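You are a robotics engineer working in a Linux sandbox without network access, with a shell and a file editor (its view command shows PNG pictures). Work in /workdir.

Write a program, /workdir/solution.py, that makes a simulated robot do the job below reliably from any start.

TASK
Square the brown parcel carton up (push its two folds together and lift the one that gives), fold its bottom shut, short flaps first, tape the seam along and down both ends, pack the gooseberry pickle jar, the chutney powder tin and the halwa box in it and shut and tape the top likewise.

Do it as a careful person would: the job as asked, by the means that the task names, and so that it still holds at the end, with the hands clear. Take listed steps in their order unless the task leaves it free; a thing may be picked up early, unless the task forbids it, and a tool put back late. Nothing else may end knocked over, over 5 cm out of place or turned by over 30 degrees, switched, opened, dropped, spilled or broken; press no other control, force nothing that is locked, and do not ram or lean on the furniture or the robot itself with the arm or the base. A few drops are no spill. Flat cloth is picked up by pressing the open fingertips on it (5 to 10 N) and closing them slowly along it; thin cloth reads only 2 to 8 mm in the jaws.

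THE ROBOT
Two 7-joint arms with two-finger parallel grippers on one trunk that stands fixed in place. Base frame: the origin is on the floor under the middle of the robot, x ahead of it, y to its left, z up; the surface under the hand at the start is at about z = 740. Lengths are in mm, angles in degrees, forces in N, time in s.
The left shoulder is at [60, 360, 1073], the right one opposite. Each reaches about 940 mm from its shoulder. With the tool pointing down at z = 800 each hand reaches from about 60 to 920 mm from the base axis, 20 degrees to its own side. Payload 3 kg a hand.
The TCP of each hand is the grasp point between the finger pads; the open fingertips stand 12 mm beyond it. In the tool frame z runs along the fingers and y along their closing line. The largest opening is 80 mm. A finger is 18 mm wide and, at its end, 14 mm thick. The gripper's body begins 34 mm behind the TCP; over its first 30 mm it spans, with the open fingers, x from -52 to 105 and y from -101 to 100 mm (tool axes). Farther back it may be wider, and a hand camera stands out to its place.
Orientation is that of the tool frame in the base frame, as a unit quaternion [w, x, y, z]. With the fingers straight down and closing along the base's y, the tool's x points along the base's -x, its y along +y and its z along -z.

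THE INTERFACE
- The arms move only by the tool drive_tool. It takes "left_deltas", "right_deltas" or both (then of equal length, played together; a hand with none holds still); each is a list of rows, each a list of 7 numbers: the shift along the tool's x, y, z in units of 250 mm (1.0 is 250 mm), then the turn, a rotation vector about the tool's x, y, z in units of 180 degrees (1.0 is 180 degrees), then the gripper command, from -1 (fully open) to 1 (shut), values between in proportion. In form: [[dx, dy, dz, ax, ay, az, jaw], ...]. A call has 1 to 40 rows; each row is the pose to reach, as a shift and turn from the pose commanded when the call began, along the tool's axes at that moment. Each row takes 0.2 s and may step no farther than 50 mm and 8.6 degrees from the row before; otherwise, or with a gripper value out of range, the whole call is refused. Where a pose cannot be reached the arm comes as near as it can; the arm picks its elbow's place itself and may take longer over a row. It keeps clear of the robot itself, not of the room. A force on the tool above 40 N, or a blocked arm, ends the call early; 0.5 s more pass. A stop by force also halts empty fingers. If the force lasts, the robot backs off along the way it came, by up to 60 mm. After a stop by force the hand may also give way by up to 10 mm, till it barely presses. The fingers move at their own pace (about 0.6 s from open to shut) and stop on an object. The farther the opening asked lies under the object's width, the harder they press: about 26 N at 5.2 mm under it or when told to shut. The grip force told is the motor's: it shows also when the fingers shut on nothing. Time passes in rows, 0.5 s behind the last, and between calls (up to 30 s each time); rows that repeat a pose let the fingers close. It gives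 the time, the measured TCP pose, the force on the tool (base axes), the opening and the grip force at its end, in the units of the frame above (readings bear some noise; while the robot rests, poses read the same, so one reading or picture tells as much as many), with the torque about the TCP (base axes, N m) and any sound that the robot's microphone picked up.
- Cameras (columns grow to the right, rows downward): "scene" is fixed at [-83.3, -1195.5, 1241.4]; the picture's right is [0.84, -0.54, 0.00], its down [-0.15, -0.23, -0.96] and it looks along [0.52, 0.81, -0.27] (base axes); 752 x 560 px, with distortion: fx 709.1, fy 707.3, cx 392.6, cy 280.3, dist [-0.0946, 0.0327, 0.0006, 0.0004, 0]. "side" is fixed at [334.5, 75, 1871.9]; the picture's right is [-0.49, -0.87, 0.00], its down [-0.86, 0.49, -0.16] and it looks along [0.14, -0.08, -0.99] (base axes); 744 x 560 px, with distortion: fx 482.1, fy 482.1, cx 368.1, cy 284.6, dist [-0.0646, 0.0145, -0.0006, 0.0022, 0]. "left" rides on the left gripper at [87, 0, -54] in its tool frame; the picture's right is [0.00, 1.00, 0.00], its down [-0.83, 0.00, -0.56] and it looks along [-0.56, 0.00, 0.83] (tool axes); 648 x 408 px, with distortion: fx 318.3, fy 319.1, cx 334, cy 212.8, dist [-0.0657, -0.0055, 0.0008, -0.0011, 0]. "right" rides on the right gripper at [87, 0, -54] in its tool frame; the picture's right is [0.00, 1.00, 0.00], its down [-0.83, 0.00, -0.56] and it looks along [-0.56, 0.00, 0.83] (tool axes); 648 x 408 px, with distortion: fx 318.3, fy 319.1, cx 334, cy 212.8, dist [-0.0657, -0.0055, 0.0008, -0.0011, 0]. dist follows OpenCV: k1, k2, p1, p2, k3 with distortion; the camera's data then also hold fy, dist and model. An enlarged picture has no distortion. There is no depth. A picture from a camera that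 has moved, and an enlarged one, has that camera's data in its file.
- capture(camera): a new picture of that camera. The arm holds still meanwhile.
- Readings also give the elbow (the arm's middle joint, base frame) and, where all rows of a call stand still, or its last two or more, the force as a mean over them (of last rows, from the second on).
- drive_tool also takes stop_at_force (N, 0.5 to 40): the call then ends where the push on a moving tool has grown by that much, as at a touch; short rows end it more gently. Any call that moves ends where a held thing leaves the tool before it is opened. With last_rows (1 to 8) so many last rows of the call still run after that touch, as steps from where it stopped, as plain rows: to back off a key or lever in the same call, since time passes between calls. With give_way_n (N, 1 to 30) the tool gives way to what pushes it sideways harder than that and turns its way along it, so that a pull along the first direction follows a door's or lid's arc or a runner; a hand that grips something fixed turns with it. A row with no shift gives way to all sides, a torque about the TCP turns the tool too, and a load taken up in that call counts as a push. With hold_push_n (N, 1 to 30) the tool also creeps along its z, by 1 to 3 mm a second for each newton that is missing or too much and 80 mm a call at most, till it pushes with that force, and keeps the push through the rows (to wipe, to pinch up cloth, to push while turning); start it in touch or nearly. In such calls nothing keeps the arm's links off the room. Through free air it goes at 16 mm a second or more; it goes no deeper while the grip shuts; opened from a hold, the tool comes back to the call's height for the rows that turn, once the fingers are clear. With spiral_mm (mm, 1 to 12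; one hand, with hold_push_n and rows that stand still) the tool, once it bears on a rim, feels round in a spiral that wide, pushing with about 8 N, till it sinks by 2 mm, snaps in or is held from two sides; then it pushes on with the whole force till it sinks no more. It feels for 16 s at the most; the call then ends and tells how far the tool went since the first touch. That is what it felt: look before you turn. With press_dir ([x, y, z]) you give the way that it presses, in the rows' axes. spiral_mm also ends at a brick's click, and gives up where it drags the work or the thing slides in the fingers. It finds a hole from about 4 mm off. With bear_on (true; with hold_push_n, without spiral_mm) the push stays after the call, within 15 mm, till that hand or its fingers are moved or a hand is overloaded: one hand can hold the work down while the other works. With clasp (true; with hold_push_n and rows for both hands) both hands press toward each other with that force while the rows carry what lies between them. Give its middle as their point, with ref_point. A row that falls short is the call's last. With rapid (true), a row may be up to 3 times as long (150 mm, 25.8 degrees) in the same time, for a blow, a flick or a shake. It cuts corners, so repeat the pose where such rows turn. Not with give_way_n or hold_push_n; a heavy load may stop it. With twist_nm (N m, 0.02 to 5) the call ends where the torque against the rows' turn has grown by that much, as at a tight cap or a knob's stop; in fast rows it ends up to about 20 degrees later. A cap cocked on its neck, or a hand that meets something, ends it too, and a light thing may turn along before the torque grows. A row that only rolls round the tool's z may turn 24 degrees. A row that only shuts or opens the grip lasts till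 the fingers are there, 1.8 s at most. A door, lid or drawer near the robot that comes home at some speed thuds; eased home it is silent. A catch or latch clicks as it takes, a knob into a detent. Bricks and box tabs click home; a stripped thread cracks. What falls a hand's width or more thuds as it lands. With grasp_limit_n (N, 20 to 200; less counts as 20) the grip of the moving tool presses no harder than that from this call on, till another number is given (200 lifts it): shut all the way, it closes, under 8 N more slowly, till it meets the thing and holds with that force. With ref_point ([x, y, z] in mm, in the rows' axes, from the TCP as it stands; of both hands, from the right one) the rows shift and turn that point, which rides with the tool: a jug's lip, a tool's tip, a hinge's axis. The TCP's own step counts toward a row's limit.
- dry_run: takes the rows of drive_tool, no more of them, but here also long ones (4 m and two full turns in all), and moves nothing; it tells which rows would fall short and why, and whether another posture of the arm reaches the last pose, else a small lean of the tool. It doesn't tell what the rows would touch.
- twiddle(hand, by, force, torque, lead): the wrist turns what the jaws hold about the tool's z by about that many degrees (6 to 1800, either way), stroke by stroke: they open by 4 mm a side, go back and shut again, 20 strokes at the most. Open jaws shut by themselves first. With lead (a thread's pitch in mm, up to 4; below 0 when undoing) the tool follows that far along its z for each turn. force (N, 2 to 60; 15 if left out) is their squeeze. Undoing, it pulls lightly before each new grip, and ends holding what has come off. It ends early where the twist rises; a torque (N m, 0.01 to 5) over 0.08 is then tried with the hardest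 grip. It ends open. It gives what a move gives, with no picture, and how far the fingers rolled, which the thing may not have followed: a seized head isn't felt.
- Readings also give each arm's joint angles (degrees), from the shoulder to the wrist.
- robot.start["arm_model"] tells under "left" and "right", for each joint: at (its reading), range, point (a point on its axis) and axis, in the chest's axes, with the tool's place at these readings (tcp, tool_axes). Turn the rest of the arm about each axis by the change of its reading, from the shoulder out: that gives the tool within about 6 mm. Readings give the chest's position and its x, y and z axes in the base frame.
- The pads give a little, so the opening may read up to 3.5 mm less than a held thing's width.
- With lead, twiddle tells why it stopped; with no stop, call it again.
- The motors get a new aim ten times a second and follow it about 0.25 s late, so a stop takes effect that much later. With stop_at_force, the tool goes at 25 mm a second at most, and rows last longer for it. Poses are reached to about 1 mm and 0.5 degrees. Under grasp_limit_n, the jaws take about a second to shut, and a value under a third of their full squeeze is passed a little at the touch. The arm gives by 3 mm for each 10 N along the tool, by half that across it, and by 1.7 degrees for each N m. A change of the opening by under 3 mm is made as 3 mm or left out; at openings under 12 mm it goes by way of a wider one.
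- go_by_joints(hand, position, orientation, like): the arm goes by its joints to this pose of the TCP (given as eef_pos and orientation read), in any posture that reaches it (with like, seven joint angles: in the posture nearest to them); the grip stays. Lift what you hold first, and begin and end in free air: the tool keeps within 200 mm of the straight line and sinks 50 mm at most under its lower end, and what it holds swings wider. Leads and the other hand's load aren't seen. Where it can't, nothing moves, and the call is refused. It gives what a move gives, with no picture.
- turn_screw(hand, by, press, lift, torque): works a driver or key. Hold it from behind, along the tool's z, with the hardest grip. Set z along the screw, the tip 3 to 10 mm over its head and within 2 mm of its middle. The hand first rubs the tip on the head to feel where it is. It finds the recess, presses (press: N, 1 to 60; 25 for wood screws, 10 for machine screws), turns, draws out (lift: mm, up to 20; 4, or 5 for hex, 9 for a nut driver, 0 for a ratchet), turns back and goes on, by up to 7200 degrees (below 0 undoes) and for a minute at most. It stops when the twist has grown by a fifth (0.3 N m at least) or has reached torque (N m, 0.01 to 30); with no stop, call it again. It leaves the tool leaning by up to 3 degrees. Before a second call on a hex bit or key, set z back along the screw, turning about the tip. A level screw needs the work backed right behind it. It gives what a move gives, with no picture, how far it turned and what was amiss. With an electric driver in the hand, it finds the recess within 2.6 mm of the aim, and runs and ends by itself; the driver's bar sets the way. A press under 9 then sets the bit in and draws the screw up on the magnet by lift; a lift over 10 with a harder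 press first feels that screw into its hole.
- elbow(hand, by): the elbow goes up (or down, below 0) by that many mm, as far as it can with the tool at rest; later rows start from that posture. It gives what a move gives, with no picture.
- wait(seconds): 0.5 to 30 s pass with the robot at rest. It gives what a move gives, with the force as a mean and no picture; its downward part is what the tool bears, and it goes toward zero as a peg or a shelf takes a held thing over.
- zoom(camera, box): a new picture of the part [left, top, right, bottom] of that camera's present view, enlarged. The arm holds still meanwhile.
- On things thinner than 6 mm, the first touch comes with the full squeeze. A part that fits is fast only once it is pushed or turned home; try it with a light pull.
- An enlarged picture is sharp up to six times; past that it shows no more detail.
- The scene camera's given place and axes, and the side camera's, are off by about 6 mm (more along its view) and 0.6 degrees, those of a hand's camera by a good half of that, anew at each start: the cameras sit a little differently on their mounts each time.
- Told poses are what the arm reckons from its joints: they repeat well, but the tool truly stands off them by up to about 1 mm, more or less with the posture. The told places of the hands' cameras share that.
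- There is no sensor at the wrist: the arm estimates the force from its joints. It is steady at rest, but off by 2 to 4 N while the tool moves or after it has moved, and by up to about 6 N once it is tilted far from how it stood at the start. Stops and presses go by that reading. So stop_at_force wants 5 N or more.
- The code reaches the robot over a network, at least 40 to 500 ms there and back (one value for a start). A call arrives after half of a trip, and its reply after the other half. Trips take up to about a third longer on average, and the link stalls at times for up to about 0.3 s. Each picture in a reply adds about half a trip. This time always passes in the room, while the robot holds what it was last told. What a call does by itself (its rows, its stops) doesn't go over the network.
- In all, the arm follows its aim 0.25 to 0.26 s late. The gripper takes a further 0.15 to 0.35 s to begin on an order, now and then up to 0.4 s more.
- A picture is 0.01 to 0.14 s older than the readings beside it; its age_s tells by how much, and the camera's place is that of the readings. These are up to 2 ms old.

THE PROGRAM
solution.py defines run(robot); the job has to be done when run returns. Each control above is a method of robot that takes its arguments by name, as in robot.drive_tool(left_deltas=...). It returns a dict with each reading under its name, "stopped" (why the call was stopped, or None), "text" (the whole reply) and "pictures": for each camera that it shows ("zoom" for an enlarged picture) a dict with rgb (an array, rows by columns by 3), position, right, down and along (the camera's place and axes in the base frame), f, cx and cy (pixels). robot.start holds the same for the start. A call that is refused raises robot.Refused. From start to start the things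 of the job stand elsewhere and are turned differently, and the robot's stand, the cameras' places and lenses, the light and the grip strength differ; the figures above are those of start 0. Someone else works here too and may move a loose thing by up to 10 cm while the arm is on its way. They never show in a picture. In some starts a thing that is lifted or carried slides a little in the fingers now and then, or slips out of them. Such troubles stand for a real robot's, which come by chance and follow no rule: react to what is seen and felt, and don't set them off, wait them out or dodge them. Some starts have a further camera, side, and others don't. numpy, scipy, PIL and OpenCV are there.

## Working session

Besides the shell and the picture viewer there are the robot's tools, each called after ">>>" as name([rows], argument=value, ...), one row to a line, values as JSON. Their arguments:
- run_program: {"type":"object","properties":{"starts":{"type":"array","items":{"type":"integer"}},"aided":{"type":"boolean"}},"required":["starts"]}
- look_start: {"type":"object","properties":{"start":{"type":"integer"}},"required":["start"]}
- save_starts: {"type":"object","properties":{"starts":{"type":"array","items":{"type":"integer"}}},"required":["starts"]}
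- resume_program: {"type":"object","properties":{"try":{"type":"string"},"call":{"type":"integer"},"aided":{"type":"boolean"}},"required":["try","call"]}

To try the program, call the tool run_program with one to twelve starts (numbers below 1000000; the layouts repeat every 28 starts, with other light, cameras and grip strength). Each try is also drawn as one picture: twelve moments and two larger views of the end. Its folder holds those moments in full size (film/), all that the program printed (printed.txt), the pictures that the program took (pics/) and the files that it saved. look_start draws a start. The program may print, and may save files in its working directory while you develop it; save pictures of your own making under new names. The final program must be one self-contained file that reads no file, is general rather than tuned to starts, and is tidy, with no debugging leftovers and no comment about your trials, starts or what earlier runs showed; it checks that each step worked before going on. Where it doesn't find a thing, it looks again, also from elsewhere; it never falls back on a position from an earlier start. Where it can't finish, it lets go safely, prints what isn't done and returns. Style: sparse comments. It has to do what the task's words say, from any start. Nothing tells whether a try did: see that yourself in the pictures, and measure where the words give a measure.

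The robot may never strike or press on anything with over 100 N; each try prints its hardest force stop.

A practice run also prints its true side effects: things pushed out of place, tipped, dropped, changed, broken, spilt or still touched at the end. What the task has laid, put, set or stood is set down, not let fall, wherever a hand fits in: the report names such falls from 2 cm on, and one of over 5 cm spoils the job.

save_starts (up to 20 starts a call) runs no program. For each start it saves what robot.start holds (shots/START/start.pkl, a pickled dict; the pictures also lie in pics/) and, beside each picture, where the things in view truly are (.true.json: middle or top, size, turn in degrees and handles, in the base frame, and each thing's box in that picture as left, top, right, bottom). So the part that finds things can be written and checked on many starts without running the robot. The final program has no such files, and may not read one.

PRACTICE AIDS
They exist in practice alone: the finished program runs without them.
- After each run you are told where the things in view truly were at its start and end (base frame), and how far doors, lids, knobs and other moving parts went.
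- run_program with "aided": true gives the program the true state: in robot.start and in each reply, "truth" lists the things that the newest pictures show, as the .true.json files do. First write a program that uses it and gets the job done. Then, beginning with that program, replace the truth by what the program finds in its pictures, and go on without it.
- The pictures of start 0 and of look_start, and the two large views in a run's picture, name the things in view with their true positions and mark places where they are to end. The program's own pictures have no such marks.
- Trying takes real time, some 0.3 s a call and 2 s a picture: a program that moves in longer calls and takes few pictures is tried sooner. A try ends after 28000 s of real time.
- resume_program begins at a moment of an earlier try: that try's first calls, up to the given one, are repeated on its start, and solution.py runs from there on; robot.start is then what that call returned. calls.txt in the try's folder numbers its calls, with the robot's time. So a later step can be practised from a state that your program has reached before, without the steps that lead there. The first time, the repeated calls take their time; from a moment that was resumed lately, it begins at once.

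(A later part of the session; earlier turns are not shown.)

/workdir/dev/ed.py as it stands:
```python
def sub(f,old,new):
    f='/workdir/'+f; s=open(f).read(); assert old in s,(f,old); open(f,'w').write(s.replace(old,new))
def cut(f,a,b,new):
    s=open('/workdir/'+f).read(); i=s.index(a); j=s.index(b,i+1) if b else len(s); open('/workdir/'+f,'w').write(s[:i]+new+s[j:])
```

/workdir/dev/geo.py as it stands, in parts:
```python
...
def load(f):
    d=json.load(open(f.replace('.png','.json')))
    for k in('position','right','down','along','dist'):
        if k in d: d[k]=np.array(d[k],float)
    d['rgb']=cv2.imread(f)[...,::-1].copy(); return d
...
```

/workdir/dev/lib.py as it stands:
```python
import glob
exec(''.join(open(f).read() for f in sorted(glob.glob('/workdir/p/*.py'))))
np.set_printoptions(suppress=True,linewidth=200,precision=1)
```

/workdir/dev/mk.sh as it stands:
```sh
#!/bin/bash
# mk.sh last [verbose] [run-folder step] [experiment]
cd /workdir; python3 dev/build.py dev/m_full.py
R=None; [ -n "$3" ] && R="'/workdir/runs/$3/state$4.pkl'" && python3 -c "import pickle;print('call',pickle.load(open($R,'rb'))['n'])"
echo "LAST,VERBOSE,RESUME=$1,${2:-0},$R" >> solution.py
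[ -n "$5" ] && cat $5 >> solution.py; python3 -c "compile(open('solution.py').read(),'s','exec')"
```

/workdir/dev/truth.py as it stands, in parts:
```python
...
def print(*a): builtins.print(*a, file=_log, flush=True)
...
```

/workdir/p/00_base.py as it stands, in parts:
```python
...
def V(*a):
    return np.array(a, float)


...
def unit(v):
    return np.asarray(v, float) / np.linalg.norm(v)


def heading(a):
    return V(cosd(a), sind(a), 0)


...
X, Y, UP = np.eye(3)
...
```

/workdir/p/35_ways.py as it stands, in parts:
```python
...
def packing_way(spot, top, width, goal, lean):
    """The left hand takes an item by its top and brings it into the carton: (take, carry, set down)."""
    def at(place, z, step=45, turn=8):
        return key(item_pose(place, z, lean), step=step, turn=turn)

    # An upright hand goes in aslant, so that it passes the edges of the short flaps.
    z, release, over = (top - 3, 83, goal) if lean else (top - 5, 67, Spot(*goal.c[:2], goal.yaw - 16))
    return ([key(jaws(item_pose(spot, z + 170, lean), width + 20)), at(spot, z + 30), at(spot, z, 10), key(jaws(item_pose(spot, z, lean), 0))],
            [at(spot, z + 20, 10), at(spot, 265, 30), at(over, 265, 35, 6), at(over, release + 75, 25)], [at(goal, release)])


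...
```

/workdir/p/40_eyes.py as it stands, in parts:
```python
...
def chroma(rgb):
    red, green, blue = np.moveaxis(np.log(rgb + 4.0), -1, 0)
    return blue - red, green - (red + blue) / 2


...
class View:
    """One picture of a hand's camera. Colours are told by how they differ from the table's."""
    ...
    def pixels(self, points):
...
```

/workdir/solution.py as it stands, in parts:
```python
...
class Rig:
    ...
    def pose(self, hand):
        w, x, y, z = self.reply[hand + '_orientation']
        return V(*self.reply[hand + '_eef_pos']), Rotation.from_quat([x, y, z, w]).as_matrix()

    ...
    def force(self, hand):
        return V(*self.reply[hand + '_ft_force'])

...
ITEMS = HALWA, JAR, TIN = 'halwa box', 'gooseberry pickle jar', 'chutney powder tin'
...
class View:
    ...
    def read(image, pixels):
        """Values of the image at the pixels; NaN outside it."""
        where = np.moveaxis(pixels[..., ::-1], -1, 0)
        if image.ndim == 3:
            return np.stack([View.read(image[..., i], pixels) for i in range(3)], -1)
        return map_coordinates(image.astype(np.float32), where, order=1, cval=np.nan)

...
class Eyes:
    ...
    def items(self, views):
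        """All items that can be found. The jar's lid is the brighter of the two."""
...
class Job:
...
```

```bash
cd /workdir && cat p/38_models.py p/40_eyes.py
```

```text
# ---------------------------------------------------------------- the things

@dataclasses.dataclass
class Carton:
    """spot is the middle of the lowest wall while the carton lies, and of its footprint once it stands.

    angle is that of its corners. short and long tell how far each of the near (or upper) flaps is folded in;
    the flaps of the other end are either straight or shut.
    """
    spot: Spot
    angle: float = 2.0
    standing: bool = False
    shut: bool = False
    short: tuple = (0, 0)
    long: tuple = (0, 0)

    @property
    def foot(self):
        return 53 if self.shut else 121

    @property
    def hinge(self):
        return 99 if self.shut else 168

    def middle(self):
        return self.spot if self.standing else self.spot.moved(70 * cosd(self.angle))

    def panels(self):
        """Middles, axes and half sizes of the walls and flaps."""
        rise = V(cosd(self.angle), 0, sind(self.angle))
        core, aside = 70 * rise + 3.3 * UP, np.cross(Y, rise)
        found = []
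        for middle, across, inward, width, depth, fold in (
                (core - 70 * rise, X, UP, 100, 51, self.long[0]), (core + 70 * rise, X, -UP, 100, 51, self.long[1]),
                (core - 100 * X, rise, aside, 70, 47, self.short[0]), (core + 100 * X, rise, -aside, 70, 47, self.short[1])):
            middle = middle - 1.7 * inward
            found.append((middle, (across, Y, inward), (width, 50, 1.7)))
            for end, bent in ((-Y, fold), (Y, 90 * self.shut)):
                along = end * cosd(bent) + inward * sind(bent)
                found.append((middle + end * depth + along * 35, (across, along, np.cross(across, along)), (width - 2, 35, 1.7)))
        middles, axes, halves = (np.array(part, float) for part in zip(*found))
        turn = rot(UP, self.spot.yaw)
        if self.standing:
            middles, turn = middles - core - Y * self.foot, turn @ rot(-X, 90)
        return self.spot.c + middles @ turn.T, axes @ turn.T, halves


@dataclasses.dataclass
class Item:
    spot: Spot
    top: float


def disc(radius, s=0.0, n=0.0, z=0.0, count=24):
    """Points on a circle, each with its outward normal."""
    normals = np.array([heading(a) for a in np.arange(count) * 360 / count])
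    return np.hstack([V(s, n, z) + radius * normals, normals])


def oblong(half_s, half_n, s=0.0, n=0.0, z=0.0):
    """Points on a rectangle's sides, each with its outward normal."""
    return np.array([(*(V(s, n, z) + sign * normal * out + along * t), *(sign * normal))
                     for normal, out, along, half in ((X, half_s, Y, half_n), (Y, half_n, X, half_s)) for sign in (-1, 1)
                     for t in np.linspace(5 - half, half - 5, int(half / 3))])


@dataclasses.dataclass
class Kind:
    colour: str
    rim: np.ndarray
    height: float
    width: float
    yaws: tuple = (0,)

    def outline(self, spot):
        return cv2.convexHull((self.rim[:, :3] @ rot(UP, spot.yaw).T + spot.c)[:, :2].astype(np.float32))[:, 0]


ITEMS = HALWA, JAR, TIN = 'halwa box', 'gooseberry pickle jar', 'chutney powder tin'
KINDS = {HALWA: Kind('orange', oblong(40, 20), 60, 40, tuple(range(0, 180, 10))),
         JAR: Kind('yellow', disc(27), 68, 54), TIN: Kind('yellow', disc(27.5), 70, 55)}
BOARD, FLOOR = 8, 7  # heights of the board that the items come on, and of the carton's floor
GUN_RIM = np.vstack([disc(37.5, 36.5, 11.3, 54), oblong(63, 11.5, -90, -17.2, 43)])
GUN_ROLL = disc(45, 36.5, 11.3, 54)[:, :3]


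# ---------------------------------------------------------------- vision

def chroma(rgb):
    red, green, blue = np.moveaxis(np.log(rgb + 4.0), -1, 0)
    return blue - red, green - (red + blue) / 2


def opened(mask, size):
    return cv2.morphologyEx(mask.astype(np.uint8), cv2.MORPH_OPEN, np.ones((size, size), np.uint8)) > 0


class View:
    """One picture of a hand's camera. Colours are told by how they differ from the table's."""

    def __init__(self, hand, picture, mount):
        self.hand, self.rgb = hand, picture['rgb'].astype(np.float32)
        self.told = np.array(picture['position'], float), np.column_stack([picture[k] for k in ('right', 'down', 'along')])
        self.lens = np.array([[picture['f'], 0, picture['cx']], [0, picture.get('fy', picture['f']), picture['cy']], [0, 0, 1]])
        self.distortion = np.array(picture.get('dist', np.zeros(5)), float)
        self.remount(mount)
        smooth = cv2.GaussianBlur(self.rgb, (0, 0), 0.8)
        cool, green = chroma(smooth)
        light = smooth.mean(-1)
        table = (cool > 0.1) & (cool < 0.6) & (green > 0.02) & (light > 50)
        if table.mean() > 0.02:
            cool, green = cool - np.median(cool[table]), green - np.median(green[table])
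        else:
            cool, green = cool - 0.27, green - 0.06
        warm = (cool < -0.6) & (green > -0.1) & (light > 22)
        self.masks = {'table': (cool > -0.16) & (cool < 0.3) & (green > -0.05) & (green < 0.1) & (light > 25),
                      'blue': (cool > 0.4) & (light > 25), 'card': warm & (green < 0.26),
                      'orange': warm & (cool < -1.1) & (green < 0.2), 'yellow': warm & (green > 0.22)}

    def remount(self, mount):
        """Correct the told place of the camera by a shift and a turn in its own axes."""
        self.origin = self.told[0] + self.told[1] @ mount[:3]
        self.axes = self.told[1] @ cv2.Rodrigues(np.radians(mount[3:]))[0]

    def pixels(self, points):
        local = (points - self.origin) @ self.axes
        depth = np.maximum(local[..., 2], 1e-3)
        x, y = np.clip(local[..., 0] / depth, -1.4, 1.4), np.clip(local[..., 1] / depth, -1.4, 1.4)
        (k1, k2, p1, p2), r = self.distortion[:4], x * x + y * y
        gain = 1 + k1 * r + k2 * r * r
        x, y = x * gain + 2 * p1 * x * y + p2 * (r + 2 * x * x), y * gain + p1 * (r + 2 * y * y) + 2 * p2 * x * y
        return np.stack([x * self.lens[0, 0] + self.lens[0, 2], y * self.lens[1, 1] + self.lens[1, 2]], -1)

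    def sights(self, pixels):
        """Directions of the pixels in the camera's axes."""
        if not len(pixels):
            return np.empty((0, 3))
        flat = cv2.undistortPoints(np.array(pixels, float)[:, None], self.lens, self.distortion)[:, 0]
        sights = np.column_stack([flat, np.ones(len(flat))])
        return sights / np.linalg.norm(sights, axis=1, keepdims=True)

    @staticmethod
    def read(image, pixels):
        """Values of the image at the pixels; NaN outside it."""
        where = np.moveaxis(pixels[..., ::-1], -1, 0)
        if image.ndim == 3:
            return np.stack([View.read(image[..., i], pixels) for i in range(3)], -1)
        return map_coordinates(image.astype(np.float32), where, order=1, cval=np.nan)

    def share(self, colour, points):
        return self.read(self.masks[colour], self.pixels(points))

    def card_edge(self):
        """Pixels, to a fraction, where card borders on the table."""
        card, table = (self.masks[colour].astype(np.float32) for colour in ('card', 'table'))
        field = cv2.GaussianBlur(card - table, (0, 0), 1.5)
        inner = field > 0
        rows, columns = np.nonzero(inner & (cv2.erode(inner.astype(np.uint8), np.eye(3, dtype=np.uint8) | 1) == 0))
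        pixels = np.column_stack([columns, rows]).astype(float)
        inward = np.column_stack([g[rows, columns] for g in np.gradient(field)[::-1]])
        inward /= np.linalg.norm(inward, axis=1, keepdims=True) + 1e-9
        keep = (self.read(card, pixels + 2 * inward) > 0.9) & (self.read(table, pixels - 4 * inward) > 0.9)
        pixels, inward, offsets = pixels[keep], inward[keep], np.arange(-4, 2.1, 0.5)
        profile = self.read(self.rgb[..., 0] - self.rgb[..., 2], pixels[:, None] + offsets[:, None] * inward[:, None])
        level = np.clip((profile - profile[:, :1]) / (profile[:, -1:] - profile[:, :1] + 1e-6), 0, 1)
        return pixels + (offsets[-1] + 0.25 - 0.5 * level.sum(1))[:, None] * inward

    def evidence(self):
        """Sights of the card's edges and of the bare table."""
        rows, columns = np.nonzero(cv2.erode(self.masks['table'].astype(np.uint8), np.ones((5, 5), np.uint8))[::7, ::7])
        return self.sights(self.card_edge()[::2]), self.sights(7 * np.column_stack([columns, rows]))


def miss_distance(origin, rays, panels):
    """By how much each ray passes the nearest panel; negative where it meets one."""
    middles, axes, halves = panels
    along = np.einsum('rk,pak->rpa', rays, axes)
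    start = np.einsum('pk,pak->pa', origin - middles, axes)
    a, b = np.roll(along, 1, 2), np.roll(along, 2, 2)
    apart = abs(np.roll(start, 1, 1) * b - np.roll(start, 2, 1) * a) - np.roll(halves, 1, 1) * abs(b) - np.roll(halves, 2, 1) * abs(a)
    return (apart / (np.hypot(a, b) + 1e-9)).max(2).min(1)


def set_out(points, places):
    """The points of a thing at each of the places (x, y, yaw)."""
    c, s = np.cos(np.radians(places[:, 2:])), np.sin(np.radians(places[:, 2:]))
    x, y, z = points[:, 0], points[:, 1], points[:, 2]
    return np.stack([places[:, :1] + c * x - s * y, places[:, 1:2] + s * x + c * y, np.broadcast_to(TABLE + z, (len(places), len(z)))], -1)


def places_about(spot, reach, step, yaws):
    offsets = np.arange(-(reach // step), reach // step + 1) * step
    return np.array([(spot.c[0] + x, spot.c[1] + y, yaw) for x in offsets for y in offsets for yaw in yaws], float)


def likeness(views, colour, inside, outside, places):
    """How well the colour covers the points inside, and spares those outside, with the thing at each place."""
    scores = np.full((len(views), len(places)), np.nan)
    for score, view in zip(scores, views):
        middle = view.share(colour, set_out(inside[::len(inside) // 4], places))
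        score[np.isfinite(middle).all(1)] = 0
        likely = np.nansum(middle, 1) > 1
        covered, spilt = (view.share(colour, set_out(points, places[likely])) for points in (inside, outside))
        score[likely] = np.where(np.isfinite(covered).mean(1) > 0.7, np.nan_to_num(covered, nan=0.5).mean(1)
                                 - np.nan_to_num(spilt).sum(1) / max(1, len(outside)), np.nan)
    return np.nansum(scores, 0) / np.maximum(np.isfinite(scores).sum(0), min(2, len(views)) * 0.65)


def match(views, colour, rim, z, places):
    """Scores of the places for a coloured top face with this rim."""
    inside, outside = (np.vstack([rim[:, :3] + rim[:, 3:] * d for d in ds]) + UP * z for ds in ((-4, -11), (9,)))
    return likeness(views, colour, inside, outside, places)


def trace(views, rim, spot, z):
    """Fit the rim at height z to the colour edges beside it. Returns the place and the share of edges that agree."""
    state = V(*spot.c[:2], spot.yaw)

    def posed(state):
        turn = rot(UP, state[2])
        return rim[:, :3] @ turn.T + V(state[0], state[1], TABLE + z), rim[:, 3:] @ turn.T

    def misses(state):
        points, normals = posed(state)
        out = []
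        for view, chosen, rays in edges:
            hits = view.origin + rays * ((points[chosen, 2] - view.origin[2]) / rays[:, 2])[:, None]
            out.append(((hits - points[chosen]) * normals[chosen]).sum(1))
        return np.concatenate(out + [(state - first) * V(0.01, 0.01, 0.02)])

    first = state
    for reach in (8, 5, 3):
        points, normals = posed(state)
        offsets, edges = np.arange(-reach, reach + 0.1, 0.25), []
        for view in views:
            pixels = view.pixels(points[:, None] + offsets[:, None] * normals[:, None])
            change = gaussian_filter1d(view.read(view.rgb, pixels), 3, axis=1, order=1, mode='nearest')
            strength = np.linalg.norm(change, axis=2) * (1 - 0.4 * (offsets / reach) ** 2)
            facing = ((view.origin - points) * normals).sum(1) / (view.origin[2] - points[:, 2])
            chosen = np.flatnonzero(np.isfinite(strength).all(1) & (facing < 0.1))
            edges.append((view, chosen, view.sights(pixels[chosen, strength[chosen].argmax(1)]) @ view.axes.T))
        state = least_squares(misses, state, loss='cauchy', f_scale=0.8).x
    left = abs(misses(state)[:-3])
    return Spot(*state), float((left < 1.5).sum() / max(len(left), 0.4 * len(rim)))


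class Eyes:
    def __init__(self, rig, ground):
        self.rig, self.ground = rig, ground
        self.mounts = {h: np.zeros(6) for h in HANDS}

    def take(self, hands=HANDS):
        self.rig.send('wait', seconds=0.5)
        return [View(h, self.rig.robot.capture(camera=h)['pictures'][h], self.mounts[h]) for h in hands]

    @staticmethod
    def seek_carton(views, guess, reach, turn):
        """The guess, moved to where card best covers it."""
        middles, axes, halves = dataclasses.replace(guess, spot=Spot(0, 0, 0)).panels()
        inside = np.vstack([middles + (axes[:, 0] * (halves[:, :1] - 4) * a + axes[:, 1] * (halves[:, 1:2] - 4) * b)
                            for a, b in ((0, 0), (-1, -1), (-1, 1), (1, -1), (1, 1), (0, -1), (0, 1))]) - TABLE * UP
        spot = guess.spot
        for step, turn_step in ((20, 8), (6, 2)):
            places = places_about(spot, reach, step, spot.yaw + np.arange(-(turn // turn_step), turn // turn_step + 1) * turn_step)
            away = np.linalg.norm(places - V(*guess.spot.c[:2], guess.spot.yaw), axis=1)
            spot, reach, turn = Spot(*places[np.argmax(likeness(views, 'card', inside, inside[:0], places) - 5e-5 * away)]), 18, 6
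        return dataclasses.replace(guess, spot=spot)

    def fit_carton(self, views, guess, calibrate=False):
        """Fit the carton's silhouette; also returns the share of it that agrees. The flat carton serves to calibrate the cameras."""
        def carton(state):
            return dataclasses.replace(guess, spot=Spot(*state[:3]), angle=state[3], short=tuple(state[4:6]), long=tuple(state[6:8]))

        def near(state, edge, bare):
            """The sights of card edges and of bare table that pass within these distances."""
            return [[sights[miss_distance(view.origin, sights @ view.axes.T, carton(state).panels()) < reach]
                     for sights, reach in zip(view.evidence, (edge, bare))] for view in views]

        def misses(state, data):
            panels, edges, bare = carton(state).panels(), [], []
            for view, sights in zip(views, data):
                if calibrate:
                    view.remount(state[8:].reshape(2, 6)[HANDS.index(view.hand)])
                edges.append(miss_distance(view.origin, sights[0] @ view.axes.T, panels))
                bare.append(np.minimum(miss_distance(view.origin, sights[1] @ view.axes.T, panels), 0))
            return np.concatenate(edges), np.concatenate(bare)

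        def refined(state, scale, data):
            def costs(state):
                miss = np.concatenate(misses(state, data))
                return np.r_[scale * np.sign(miss) * np.sqrt(np.log1p((miss / scale) ** 2)), 4 * (state - likely) / spread]

            return least_squares(costs, state, x_scale=np.minimum(spread, 2), max_nfev=15).x

        def support(state, data):
            edges, bare = misses(state, data)
            return np.maximum(1 - (edges / 5) ** 2, -1.0 * (edges < 0)).sum() - 2 * (bare < -4).sum()

        corner, flaps = (0.3, 0.1) if calibrate else (3 if guess.shut else 15, 20 if guess.standing else 5)
        likely = np.r_[guess.spot.c[:2], guess.spot.yaw, 90 if guess.shut else guess.angle, guess.short, guess.long, np.zeros(12 * calibrate)]
        spread = np.r_[100, 100, 30, corner, [flaps] * 4, np.tile([2.5, 2.5, 2.5, 0.25, 0.25, 0.25], 2 * calibrate)]
        state = refined(likely, 6, near(likely, 45, 25))
        # A flap may stand at any angle.
        for flap in range(4, 8) if guess.standing else ():
            data, trials = near(state, 75, 75), np.tile(state, (32, 1))
            trials[:, flap] = np.r_[state[flap], likely[flap], -82:93:6]
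            state = max(trials, key=lambda trial: support(trial, data) - min(12, 0.4 * abs(trial[flap] - likely[flap])))
            likely[flap] = state[flap]
        state = refined(state, 1.5, near(state, 15, 15))
        edges, bare = misses(state, near(state, 12, 0))
        if calibrate:
            self.mounts = dict(zip(HANDS, state[8:].reshape(2, 6)))
        good = (abs(edges) < 3).sum()
        return carton(state), float(good / max(len(edges) + 3 * (bare < -4).sum(), 60))

    def carton(self, views, guesses):
        """The carton as seen, starting from the guess that suits best; or None."""
        fits = []
        for seeking, guess in itertools.product((False, True), guesses):
            fits.append(self.fit_carton(views, self.seek_carton(views, guess, 140, 48) if seeking else guess))
            if fits[-1][1] > 0.87:
                break
        found, agreeing = max(fits, key=lambda fit: fit[1])
        return found if agreeing > 0.7 else None

    @staticmethod
    def taped(views, carton):
        """Whether the seam and its ends down the walls are more orange all along than the card beside them."""
        box, top = carton.spot, carton.hinge + 6
        faces = [(UP, [(s, top) for s in range(-92, 93, 8)])]
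        faces += [(side * box.e, [(side * 104, top - depth) for depth in range(10, 31, 4)]) for side in (-1, 1)]
        least = []
        for normal, line in faces:
            points = np.array([[box.at(s, n, z) for n in (-14, -8, 8, 14, -50, -40, 40, 50)] for s, z in line])
            contrast = np.zeros(len(line))
            for view in views:
                if unit(view.origin - points[0, 0]) @ normal > 0.35:
                    cool = chroma(view.read(view.rgb, view.pixels(points)))[0]
                    contrast = np.fmax(contrast, cool[:, 4:].mean(1) - cool[:, :4].mean(1))
            least.append(contrast.min())
        print('seam', np.round(least, 2))  #dev
        return min(least) > 0.2

    @staticmethod
    def gun(views, about, reach, yaws, least):
        places = places_about(about, reach, 8, yaws)
        inside = GUN_RIM[:, :3] - 7 * GUN_RIM[:, 3:]
        scores = likeness(views, 'blue', inside, inside[:0], places) * likeness(views, 'card', GUN_ROLL, inside[:0], places)
        spot, agreeing = trace(views, GUN_RIM, Spot(*places[scores.argmax()]), 0)
        print('gun', scores.max(), agreeing)  #dev
        return spot if scores.max() > least and agreeing > 0.6 else None

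    @staticmethod
    def hold(view, pose):
        """How the gun sits in the hand at this pose, from the outline of its handle; or None."""
        def misses(state):
            roller, axes = Hold(*state).place(pose)
            handle = (roller + axes @ V(-233.5, 33, 0))[None], axes.T[None], V(57, 5.3, 8)[None]
            return miss_distance(view.origin, rays, handle) - 6

        blue = opened(view.masks['blue'], 5).astype(np.uint8)
        rays = view.sights(np.argwhere(blue > cv2.erode(blue, None))[:, ::-1]) @ view.axes.T
        state = first = V(*dataclasses.astuple(Hold()))
        rays = rays[misses(first) < 25]
        for scale in (8, 3, 1):
            state = least_squares(lambda s: np.r_[misses(s), 0.3 * (s - first)], state, loss='cauchy', f_scale=scale).x
        print('hold', state, (abs(misses(state)) < 1.5).sum(), len(rays))  #dev
        if (abs(misses(state)) < 1.5).sum() < max(100, 0.45 * len(rays)):
            return None
        state[1] -= np.clip(state[1] - first[1], -3, 3)
        return Hold(*state)

    @staticmethod
    def item(views, name, about, reach, others=()):
        """The item near the spot about, or None; others are the spots of items that are not meant."""
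        kind = KINDS[name]
        places = places_about(about, reach, 5, kind.yaws)
        for other in others:
            places = places[np.linalg.norm(places[:, :2] - other.c[:2], axis=1) > 35]
        scores = match(views, kind.colour, kind.rim, kind.height + 6, places)
        best = np.argmax(scores - 0.15 / reach * np.linalg.norm(places[:, :2] - about.c[:2], axis=1))
        spot = trace(views, kind.rim, Spot(*places[best]), kind.height + 6)[0]
        beside = set_out(kind.rim[:, :3] + 6 * kind.rim[:, 3:], V(*spot.c[:2], spot.yaw)[None])[0]
        on_table = np.nan_to_num([view.share('table', beside) for view in views]).max(0).mean()
        top = kind.height + BOARD * (on_table < 0.45)
        spot, agreeing = trace(views, kind.rim, spot, top)
        print('item', name[:5], scores[best].round(2), round(agreeing, 2), on_table.round(2))  #dev
        return Item(spot, top) if scores[best] > 0.4 and agreeing > 0.5 else None

    @staticmethod
    def inside(views, name, spot):
        """Whether one of the views shows the item's top near this spot in the carton."""
        kind = KINDS[name]
        score = max(match([view], kind.colour, kind.rim, kind.height + FLOOR, places_about(spot, 20, 5, kind.yaws)).max() for view in views)
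        print('inside', name[:5], score)  #dev
        return score > 0.5

    def items(self, views):
        """All items that can be found. The jar's lid is the brighter of the two."""
        found = {}
        for name in KINDS:
            item = self.item(views, name, Spot(600, 160, 0), 300, [other.spot for other in found.values()])
            if item:
                found[name] = item
        if JAR in found and TIN in found:
            def brightness(item):
                lid = disc(16)[:, :3] + item.spot.at(0, 0, item.top)
                return np.nanmedian([view.read(view.rgb[..., 1], view.pixels(lid)) for view in views])

            found[TIN], found[JAR] = sorted((found[JAR], found[TIN]), key=brightness)
        return found

    def map_table(self, views, carton, gun, items):
        """Enter the table's edges and whatever else stands on it in the map."""
        ground, points = self.ground, self.ground.points()
        free = opened(np.any([view.share('table', points) > 0.9 for view in views], 0), 5)
        flat = ground.fill([rectangle(carton.spot, (-112, 252), (-133, 133))])
        labels = cv2.connectedComponents((free | flat).astype(np.uint8))[1]
        free &= labels == labels[flat][0]
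        ground.table = ground.distance(ground.fill([cv2.boxPoints(cv2.minAreaRect(points[free][:, :2].astype(np.float32)))]))
        ground.mark('gun', 58, gun_outlines(gun))
        for name, item in items.items():
            ground.mark(name, item.top, [KINDS[name].outline(item.spot)])
        rest = opened((ground.table < -12) & ~free & ~flat & (ground.things['gun'][1] > 25), 3)
        tall = opened(rest & (np.min([ground.things[name][1] for name in items], 0) > 70), 9)
        ground.things['low'] = 8, ground.distance(rest) - 5
        ground.things['tall'] = 130, ground.distance(tall)
        ground.things['high'] = 270, np.maximum(ground.distance(tall), 70 - ground.distance(free))
```

```bash
cd /workdir && grep -H "^   #.*left the tool" runs/*/log.txt | sed 's/runs.//;s/.log.txt://;s/L\[[^]]*\]//;s/R\[[^]]*\]//;s/the held thing.*//' | cut -c1-140; python3 - <<'E'
import pickle,numpy as np,cv2
sh=pickle.load(open('runs/105_start101/shots2.pkl','rb'))
ims=[]
for s in sh:
    if s['n'] in (213,226,231,234):
        ims.append(cv2.cvtColor(np.asarray(s['pic']['rgb']),cv2.COLOR_RGB2BGR)); print(s['n'],s['hand'],s['truth'].get('chutney powder tin'))
cv2.imwrite('view/a.png',np.vstack([np.hstack(ims[:2]),np.hstack(ims[2:])]))
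E
```

```text
072_start21   #64 t193 drive  37  30  0  stopped in row 28 (right hand): 
078_start21   #64 t192 drive  17  30  0  stopped in row 8 (right hand): 
078_start21   #71 t207 drive  17  30  0  stopped in row 10 (right hand): 
081_start21   #64 t192 drive  17  30  0 heard: thud stopped in row 11 (right hand): 
081_start21   #96 t253 drive  3  56  0 heard: snap, thud stopped in row 3 (right hand): 
088_start36   #310 t817 drive  24  33  50  stopped in row 4 (left hand): 
088_start36   #328 t846 drive  24  41  64  stopped in row 5 (left hand): 
088_start36   #364 t911 drive  22  42  78  stopped in row 5 (left hand): 
097_start56   #262 t629 drive  17  29  0 heard: thud stopped in row 11 (right hand): 
097_start60   #186 t455 drive  22  44  50  stopped in row 5 (left hand): 
097_start61   #102 t278 drive  17  30  0  stopped in row 7 (right hand): 
097_start77   #185 t457 drive  27  36  50  stopped in row 19 (left hand): 
097_start77   #472 t1049 drive  17  80  0  stopped in row 8 (right hand): 
105_start101   #166 t407 drive  22  27  50  stopped in row 5 (left hand): 
105_start101   #220 t512 drive  40  42  64 heard: thud stopped in row 8 (left hand): 
213 left {'name': 'chutney powder tin', 'centre': [633.0, 107.0, 783.0], 'size': [55.0, 55.0, 70.0], 'yaw': 75.0, 'tilt': 0, 'foot_top_z': [748.0, 818.0]}
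226 left {'name': 'chutney powder tin', 'centre': [563.0, 147.0, 775.0], 'size': [55.0, 55.0, 70.0], 'yaw': 59.0, 'tilt': 90, 'foot_top_z': [742.0, 808.0]}
231 left {'name': 'chutney powder tin', 'centre': [563.0, 147.0, 775.0], 'size': [55.0, 55.0, 70.0], 'yaw': 59.0, 'tilt': 90, 'foot_top_z': [742.0, 808.0]}
234 left {'name': 'chutney powder tin', 'centre': [563.0, 147.0, 775.0], 'size': [55.0, 55.0, 70.0], 'yaw': 59.0, 'tilt': 90, 'foot_top_z': [742.0, 808.0]}
```

View /workdir/view/a.png

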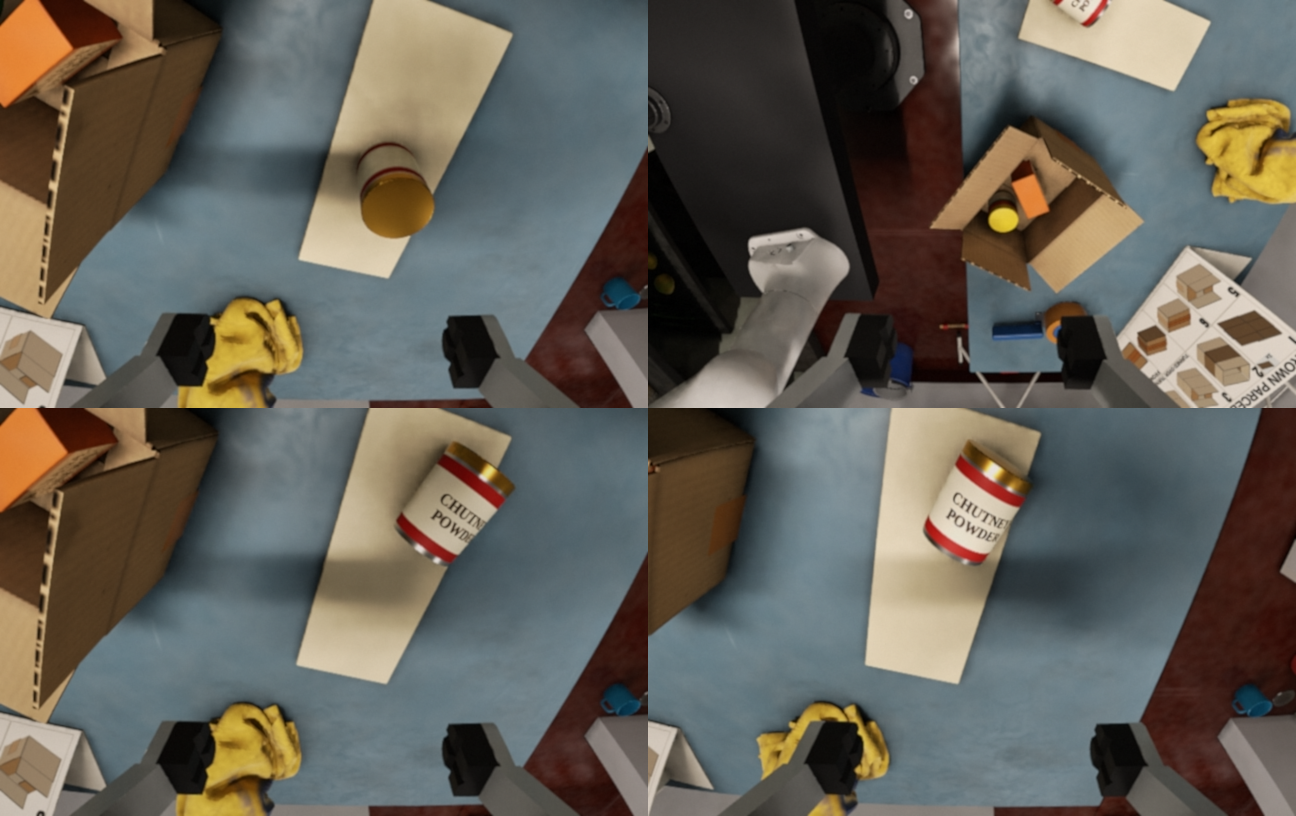

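```bash
cd /workdir && python3 - <<'E'
import pickle,numpy as np,cv2
ims=[]
for run in ('105_start92','105_start95','105_start98','105_start99'):
    sh=pickle.load(open(f'runs/{run}/shots2.pkl','rb'))
    best=None
    for s in sh:
        p=s['pic']; t=s['truth']
        if not all(k in t for k in('gooseberry pickle jar','halwa box')): continue
        row=[]
        for nm in ('gooseberry pickle jar','halwa box'):
            d=np.array(t[nm]['centre'])-p['position']; z=d@p['along']; u,v=p['cx']+p['f']*(d@p['right'])/z,p['cy']+p['f']*(d@p['down'])/z
            if 50<u<598 and 50<v<358 and t[nm]['foot_top_z'][0]>747.5: row.append((np.hypot(d[0],d[1])/-d[2]/z,u,v,z))
        if len(row)==2 and (best is None or row[0][0]>best[0][0][0]): best=row,p
    for _,u,v,z in best[0]:
        r=int(60*318/z); im=cv2.getRectSubPix(np.asarray(best[1]['rgb']),(2*r,2*r),(u,v)); ims.append(cv2.resize(im,(220,220),interpolation=cv2.INTER_CUBIC)[...,::-1])
cv2.imwrite('view/a.png',np.vstack([np.hstack(ims[0::2]),np.hstack(ims[1::2])]))
print(t.get('gooseberry pickle jar'),t.get('halwa box'))
E
```

```text
{'name': 'gooseberry pickle jar', 'centre': [481.0, -107.0, 781.0], 'size': [54.0, 54.0, 68.0], 'yaw': -5.0, 'tilt': 0, 'foot_top_z': [747.0, 815.0]} {'name': 'halwa box', 'centre': [528.0, -66.0, 777.0], 'size': [80.0, 40.0, 60.0], 'yaw': -67.0, 'tilt': 0, 'foot_top_z': [747.0, 807.0]}
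```

View /workdir/view/a.png

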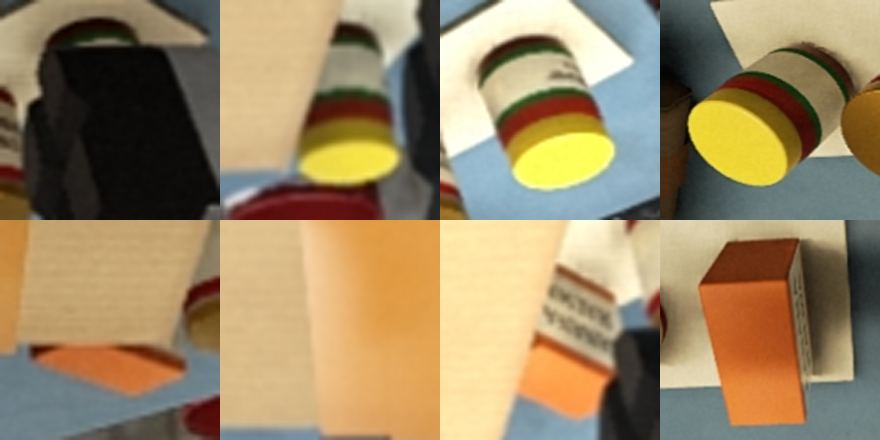

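```bash
cd /workdir && cat > /tmp/e.py <<'E'
exec(open('dev/ed.py').read())
W='p/35_ways.py'
sub(W,"(top - 3, 83, goal) if lean else (top - 5, 67,","(top - 10, 80, goal) if lean else (top - 13, 67,")
E
python3 /tmp/e.py; cat > dev/x_pack.py <<'E'

_lower=Job.lower
def lower(self,hand,pose):
    r=_lower(self,hand,pose); print('  lower',r,(self.rig.pose(hand)[0]-pose[0]).round(1),self.rig.force(hand)); self.rig.robot.fresh={}; self.rig.robot.capture(camera='left')
    print('   ',{k[:5]:v['foot_top_z'] for k,v in self.rig.robot.fresh.items() if k in ITEMS}); return r
Job.lower=lower
E
dev/mk.sh 12 0 105_start101 10 dev/x_pack.py; echo "NOTES=0" >> solution.py
```

```text
1922 lines
call 155
```

>>> resume_program(try="105_start101", call=155, aided=true)

```text
start 101: the program ran to its end; ended at 646 s after 152 calls; force stops 2, the hardest at 54 N; side effects: none; picture: runs/106_start101/film.png
truly, at the start (base frame, mm): brown parcel carton middle [557.0, -128.0, 742.0], turned -88.0 degrees; gooseberry pickle jar middle [719.0, 83.0, 782.0], turned 75.0 degrees; brown parcel carton inside top [513.0, -129.0, 813.0], turned -88.0 degrees; chutney powder tin middle [633.0, 107.0, 783.0], turned 75.0 degrees; halwa box middle [546.0, 130.0, 778.0], turned 75.0 degrees; brown parcel carton back wall middle [563.0, -267.0, 751.0], turned to 178.0 degrees (shut 90.0, open 0.0); brown parcel carton back bottom flap middle [477.0, -271.0, 751.0], turned to 0.0 degrees (shut 90.0, open 0.0); brown parcel carton right wall middle [564.0, -298.0, 744.0], turned to 2.0 degrees (shut 90.0, open 0.0); brown parcel carton right bottom flap middle [482.0, -301.0, 744.0], turned to -0.0 degrees (shut 90.0, open 0.0); brown parcel carton back top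 flap middle [649.0, -264.0, 751.0], turned to 0.0 degrees (shut 90.0, open 0.0); brown parcel carton right top flap middle [647.0, -294.0, 744.0], turned to -0.0 degrees (shut 90.0, open 0.0); brown parcel carton front bottom flap middle [471.0, -131.0, 742.0], turned to 0.0 degrees (shut 90.0, open 0.0); brown parcel carton left wall middle [556.0, -98.0, 748.0], turned to 2.0 degrees (shut 90.0, open 0.0); brown parcel carton left bottom flap middle [474.0, -101.0, 748.0], turned to 0.0 degrees (shut 90.0, open 0.0); brown parcel carton front top flap middle [644.0, -124.0, 742.0], turned to 0.0 degrees (shut 90.0, open 0.0); brown parcel carton left top flap middle [639.0, -94.0, 748.0], turned to 0.0 degrees (shut 90.0, open 0.0)
truly, at the end (base frame, mm): brown parcel carton middle [571.0, -186.0, 792.0], turned -127.0 degrees; gooseberry pickle jar middle [563.0, -99.0, 781.0], turned -120.0 degrees; brown parcel carton inside top [514.0, -142.0, 748.0], turned -127.0 degrees; chutney powder tin middle [600.0, -44.0, 767.0], turned -127.0 degrees; halwa box middle [511.0, -144.0, 777.0], turned 114.0 degrees; brown parcel carton right top flap middle [451.0, -226.0, 875.0], turned to 0.8 degrees (shut 90.0, open 0.0); brown parcel carton back top flap middle [430.0, -87.0, 864.0], turned to -54.1 degrees (shut 90.0, open 0.0); brown parcel carton left top flap middle [574.0, -64.0, 875.0], turned to -0.2 degrees (shut 90.0, open 0.0); brown parcel carton front top flap middle [594.0, -203.0, 864.0], turned to -54.4 degrees (shut 90.0, open 0.0); brown parcel carton right wall middle [450.0, -226.0, 792.0], turned to 87.2 degrees (shut 90.0, open 0.0); brown parcel carton back wall middle [453.0, -104.0, 792.0], turned to 92.8 degrees (shut 90.0, open 0.0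)
truly, parts that move: brown parcel carton back wall turns from 90 (shut) to 0 (open) degrees: 178 at the start, 85.7 to 178 on the way, 92.8 at the end; brown parcel carton back bottom flap turns from 90 (shut) to 0 (open) degrees: 0 at the start, -4.8 to 90.3 on the way, 90.1 at the end; brown parcel carton right wall turns from 90 (shut) to 0 (open) degrees: 2 at the start, 2 to 94.3 on the way, 87.2 at the end; brown parcel carton right bottom flap turns from 90 (shut) to 0 (open) degrees: -0 at the start, -0 to 103.3 on the way, 89.7 at the end; brown parcel carton back top flap turns from 90 (shut) to 0 (open) degrees: 0 at the start, -90.8 to 4.5 on the way, -54.1 at the end; brown parcel carton right top flap turns from 90 (shut) to 0 (open) degrees: -0 at the start, -0 to 0.8 on the way, 0.8 at the end; brown parcel carton front bottom flap turns from 90 (shut) to 0 (open) degrees: 0 at the start, -2.3 to 90.2 on the way, 90.1 at the end; brown parcel carton left wall turns from 90 (shut) to 0 (open) degrees: 2 at the start, 2 to 94.3 on the way, 87.2 at the end
```

```bash
cd /workdir && cut -c1-200 runs/106_start101/log.txt
```

```text
== 10 pack the halwa box #155 t0 real0
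item halwa 0.98 0.95 0.0
  #162 halwa ('(545.6,130.0,74.6)', np.int64(68)) ('(-0.1,0.4,-0.4)', 68.0)
   #166 t408 drive  22 L[-0.3 -0.3  1.1] 24 R[-0.1  1.2  0.7] 50  stopped in row 4 (left hand): the held thing left the tool; the commanded pose is now the 
Interrupted: stopped in row 4 (left hand): the held thing left the tool; the commanded pose is now the measured one
  #173 fit (517.8,-148.4,234.0) th92 up s0/1 l-57/-57 q1.00 from(-0.2,0.1,0.0) err(0.3,-2.0,-0.3) true th87 up bt=-54 ft=-54 lt=-0 rt=1
inside halwa 0.026187896728515625
item halwa 0.98 0.91 0.0
  #180 halwa ('(545.6,129.0,74.5)', np.int64(68)) ('(-0.1,0.4,-0.5)', 68.0)
  lower True [ 0.1  0.2 -0.1] [ 2.7 -0.3 -1.3]
   #186 MOVED halwa box by[ -29. -277.   12.] to[ 517. -148.  790.] [760.0, 820.0]
    {'goose': [748.0, 816.0], 'chutn': [748.0, 818.0], 'halwa': [760.0, 820.0]}
   #191 MOVED halwa box by[  0.   1. -13.] to[ 517. -147.  777.] [747.0, 807.0]
  #192 fit (517.3,-147.5,234.1) th92 up s1/1 l-57/-56 q1.00 from(0.5,1.0,-0.1) err(0.4,-1.8,-0.1) true th87 up bt=-54 ft=-54 lt=-0 rt=1
inside halwa 0.9322908520698547
== 11 pack the gooseberry pickle jar #192 t450 real61
item goose 0.93 0.77 0.0
  #199 goose ('(717.5,82.6,-0.1)', np.int64(76)) ('(-0.7,1.3,-75.1)', 76.0)
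  lower True [-0.9  0.1  3.7] [-0.3  0.2  6.1]
   #205 MOVED gooseberry by[-247. -274.   17.] to[ 472. -191.  799.] [765.0, 834.0]
    {'goose': [765.0, 834.0], 'chutn': [748.0, 818.0], 'halwa': [747.0, 807.0]}
   #210 MOVED gooseberry by[  1.   1. -18.] to[ 473. -190.  781.] [747.0, 815.0]
  #211 fit (516.9,-147.6,234.2) th92 up s1/1 l-57/-57 q1.00 from(-0.4,0.3,-0.1) err(0.6,-2.2,-0.2) true th87 up bt=-54 ft=-54 lt=-0 rt=1
inside goose 0.9772735238075256
== 12 pack the chutney powder tin #211 t488 real101
item chutn 0.97 0.97 0.0
  #218 chutn ('(632.3,106.6,-0.2)', np.int64(78)) ('(-0.6,0.6,-75.2)', 78.0)
   #222 t510 drive  40 L[ 0.2 -1.1  0. ] 42 R[0.4 1.  1. ] 64  stopped in row 8 (left hand): the held thing left the tool; the commanded pose is now the 
Interrupted: stopped in row 8 (left hand): the held thing left the tool; the commanded pose is now the measured one
   #228 MOVED chutney po by[ -32. -150.  -16.] to[601. -43. 767.] [729.0, 805.0]
  #229 fit (517.0,-147.8,234.2) th92 up s0/1 l-56/-57 q0.99 from(-0.1,-0.3,0.0) err(0.5,-2.0,-0.1) true th87 up bt=-54 ft=-54 lt=-0 rt=1
inside chutn 0.0
item chutn 0.38 0.7 0.95
  #236 chutn None None
item chutn 0.32 0.67 0.92
  #243 chutn None None
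item chutn 0.98 0.83 0.0
  #250 chutn ('(472.9,-183.1,-0.7)', np.int64(78)) ('(189.0,-18.0,126.3)', 65.0)
item chutn 0.53 0.72 0.0
  #258 chutn ('(472.9,-183.9,6.0)', np.int64(78)) ('(189.6,-17.5,133.0)', 65.0)
   #261 t561 drive  8 L[0.8 0.8 1. ] 75 R[-0.9  1.6  0.3] 78  stopped in row 6 (left hand): the force on the tool passed its limit at 54 N (the readings
Interrupted: stopped in row 6 (left hand): the force on the tool passed its limit at 54 N (the readings are from after the stop); the commanded pose is now the measured one
  #268 fit (514.9,-147.2,233.5) th92 up s0/1 l-57/-57 q0.99 from(-0.8,2.1,0.7) err(0.4,-2.0,-0.2) true th87 up bt=-54 ft=-54 lt=-0 rt=1
inside chutn 0.0
item chutn 0.45 0.86 0.0
  #276 chutn ('(471.3,-182.7,7.2)', np.int64(78)) ('(188.2,-19.4,134.2)', 64.0)
   #279 t589 drive  8 L[ 0.4 -0.4  1.8] 75 R[-0.9  0.8 -0.4] 78  stopped in row 6 (left hand): the force on the tool passed its limit at 40 N (the readings
Interrupted: stopped in row 6 (left hand): the force on the tool passed its limit at 40 N (the readings are from after the stop); the commanded pose is now the measured one
  #286 fit (512.2,-146.3,233.0) th92 up s1/2 l-55/-56 q0.99 from(-0.9,2.7,0.4) err(1.0,-1.9,0.0) true th87 up bt=-54 ft=-54 lt=-0 rt=1
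inside chutn 0.0
item chutn 0.46 0.69 0.0
  #294 chutn ('(469.7,-182.0,-4.5)', np.int64(78)) ('(188.6,-21.0,122.5)', 64.0)
   #300 t635 drive  15 L[1.  0.6 0.3] 50 R[-0.7  1.2  0.5] 78  stopped in row 15 (left hand): the force on the tool changed by as much as was asked; the 
  lower True [-0.2 -0.4  4.1] [1.  0.6 0.3]
   #301 MOVED gooseberry by[93. 89.  6.] to[561. -98. 787.] [753.0, 822.0]
    {'goose': [753.0, 822.0], 'chutn': [730.0, 804.0], 'halwa': [747.0, 807.0]}
  #307 fit (510.2,-144.6,232.6) th92 up s0/1 l-56/-56 q0.99 from(0.1,2.7,0.5) err(0.8,-1.8,-0.1) true th87 up bt=-54 ft=-54 lt=-0 rt=1
inside chutn 0.960281252861023
== end #307 t645 real252
```

```bash
cd /workdir && cat > dev/s24.py <<'E'
exec(open('/workdir/dev/lib.py').read())
import pickle
np.set_printoptions(precision=2)
def norm(view,pts):
    sm=cv2.GaussianBlur(view.rgb,(0,0),0.8); cool,green=chroma(sm); light=sm.mean(-1)
    t=(cool>0.1)&(cool<0.6)&(green>0.02)&(light>50)
    cool,green=cool-np.median(cool[t]),green-np.median(green[t]); px=view.pixels(pts)
    return view.read(-cool/2-green,px),view.read(view.masks['yellow'],px)
for name,h in ((JAR,68),(TIN,70),(HALWA,60)):
  R,Yl=[],[]
  for run in ('105_start92','105_start95','105_start98','105_start99','105_start101','103_start58','103_start77'):
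    sh=pickle.load(open(f'runs/{run}/shots2.pkl','rb')); mounts=pickle.load(open(f'runs/{run}/state3.pkl','rb'))['mounts']; best=[]
    for s in sh:
        t=s['truth'].get(name)
        if not t or t['tilt']>3 or t['foot_top_z'][0]<747.5: continue
        v=View(s['hand'],s['pic'],mounts[s['hand']]); c=V(*t['centre']); d=v.origin-c
        if np.linalg.norm(d)>330: continue
        u=unit(d*V(1,1,0)); r=27
        if name==HALWA: u=heading(t['yaw']+90); u=u*np.sign(u@d); r=20
        best.append(((d@u-r)/d[2],v,np.array([c+u*r+UP*(z-h/2) for z in range(1,h,3)])))
    if best:
        b=max(best,key=lambda b:b[0]); r,y=norm(b[1],b[2]); R.append(r); Yl.append(y); print(name[:5],round(b[0],2),(r*10).round().astype(int) if np.isfinite(r).all() else '')
  print('z      ',np.arange(1,h,3)); print('yellow',(np.nanmean(Yl,0)*10).round().astype(int))
E
python3 dev/s24.py 2>&1 | cut -c1-170
```

```text
goose 0.47 [ 4  4  4  4  2  2  2  3  3  3  3  3  2  1  1  7 13 15 12  6  4  4  4]
goose 0.7 [ 4  5  4 -1  2  3  3  3  3  3  3  3  1 -3 11 15 16 16  6  4  4  4  3]
goose 0.46 [ 3  3  3  2  2  2  3  3  3  3  3  2  1  1  7 13 16 14  7  5  4  4  4]
goose 0.74 [ 5  5  2  0  2  3  3  3  3  3  3  3  0  1 11 14 15 13  5  4  4  4  3]
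goose 0.48 [ 3  3  3  4  4  3  3  3  3  3  3  3  3  3  2  4 10 13 14 10  6  5  5]
goose 0.69 [ 5  4 -1  2  3  3  3  3  3  3  3  1 -4  9 14 15 14  6  4  4  4  3  2]
goose 0.48 [ 3  3  3  2  1  2  2  3  3  3  3  3  2  0  2 10 14 14 12  6  4  4  4]
z       [ 1  4  7 10 13 16 19 22 25 28 31 34 37 40 43 46 49 52 55 58 61 64 67]
yellow [ 0  0  3  3  1  0  0  0  0  0  0  0  2  5  2  0  0  1  6  8 10 10 10]
chutn 0.86 [ 4  4  4  4  4  4  3  3  3  3  3  3  3  3  3  3  3  6 18 14  6  6  6]
chutn 0.83 [ 8 14  7  4  3  3  3  3  3  3  3  3  3  3  3  3 10 18  9  5  6  5  4]
chutn 0.84 [ 4  3  3  3  3  3  3  3  3  3  3  3  3  3  3  3  5 15 14  6  6  6  4]
chutn 0.72 [ 6 16 14  5  3  3  3  3  3  3  3  3  3  3  3  3  5 17 17  5  5  6  5]
chutn 0.87 [ 7  8 12  9  4  3  3  3  3  3  3  3  3  3  3  3  3  7 17 11  6  7  6]
chutn 0.87 [ 4 10 13  5  3  3  3  3  4  3  3  3  3  3  3  3  5 16 19  6  6  6  4]
chutn 0.86 [ 5 10 16  8  4  3  3  3  3  3  3  3  3  3  3  3  4 13 19 10  6  8  7]
z       [ 1  4  7 10 13 16 19 22 25 28 31 34 37 40 43 46 49 52 55 58 61 64 67]
yellow [ 3  3  3  3  2  1  0  0  0  0  0  0  0  0  0  0  0  0  0  0  5 10  8]
halwa 0.47 [4 5 6 5 4 3 3 3 3 3 3 3 3 3 3 3 3 3 5 7]
halwa 0.41 [5 4 3 3 3 3 3 3 3 3 3 3 3 3 3 5 8 9 9 9]
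halwa 0.47 [5 5 4 3 3 3 3 3 3 3 3 3 3 3 3 3 4 6 7 9]
halwa 0.15 [3 3 3 3 3 3 3 2 2 2 3 3 3 3 4 5 6 8 8 9]
halwa 0.5 [3 4 6 5 4 3 3 3 3 3 3 3 3 3 2 2 2 3 6 9]
halwa 0.43 [5 5 4 3 3 3 3 3 3 3 3 3 3 3 3 4 5 6 7 9]
halwa 0.47 [ 7  7  5  3  3  3  3  3  3  3  3  3  3  2  2  2  3  7  9 10]
z       [ 1  4  7 10 13 16 19 22 25 28 31 34 37 40 43 46 49 52 55 58]
yellow [0 0 0 0 0 0 0 0 0 0 0 0 0 0 0 0 0 0 0 0]
```

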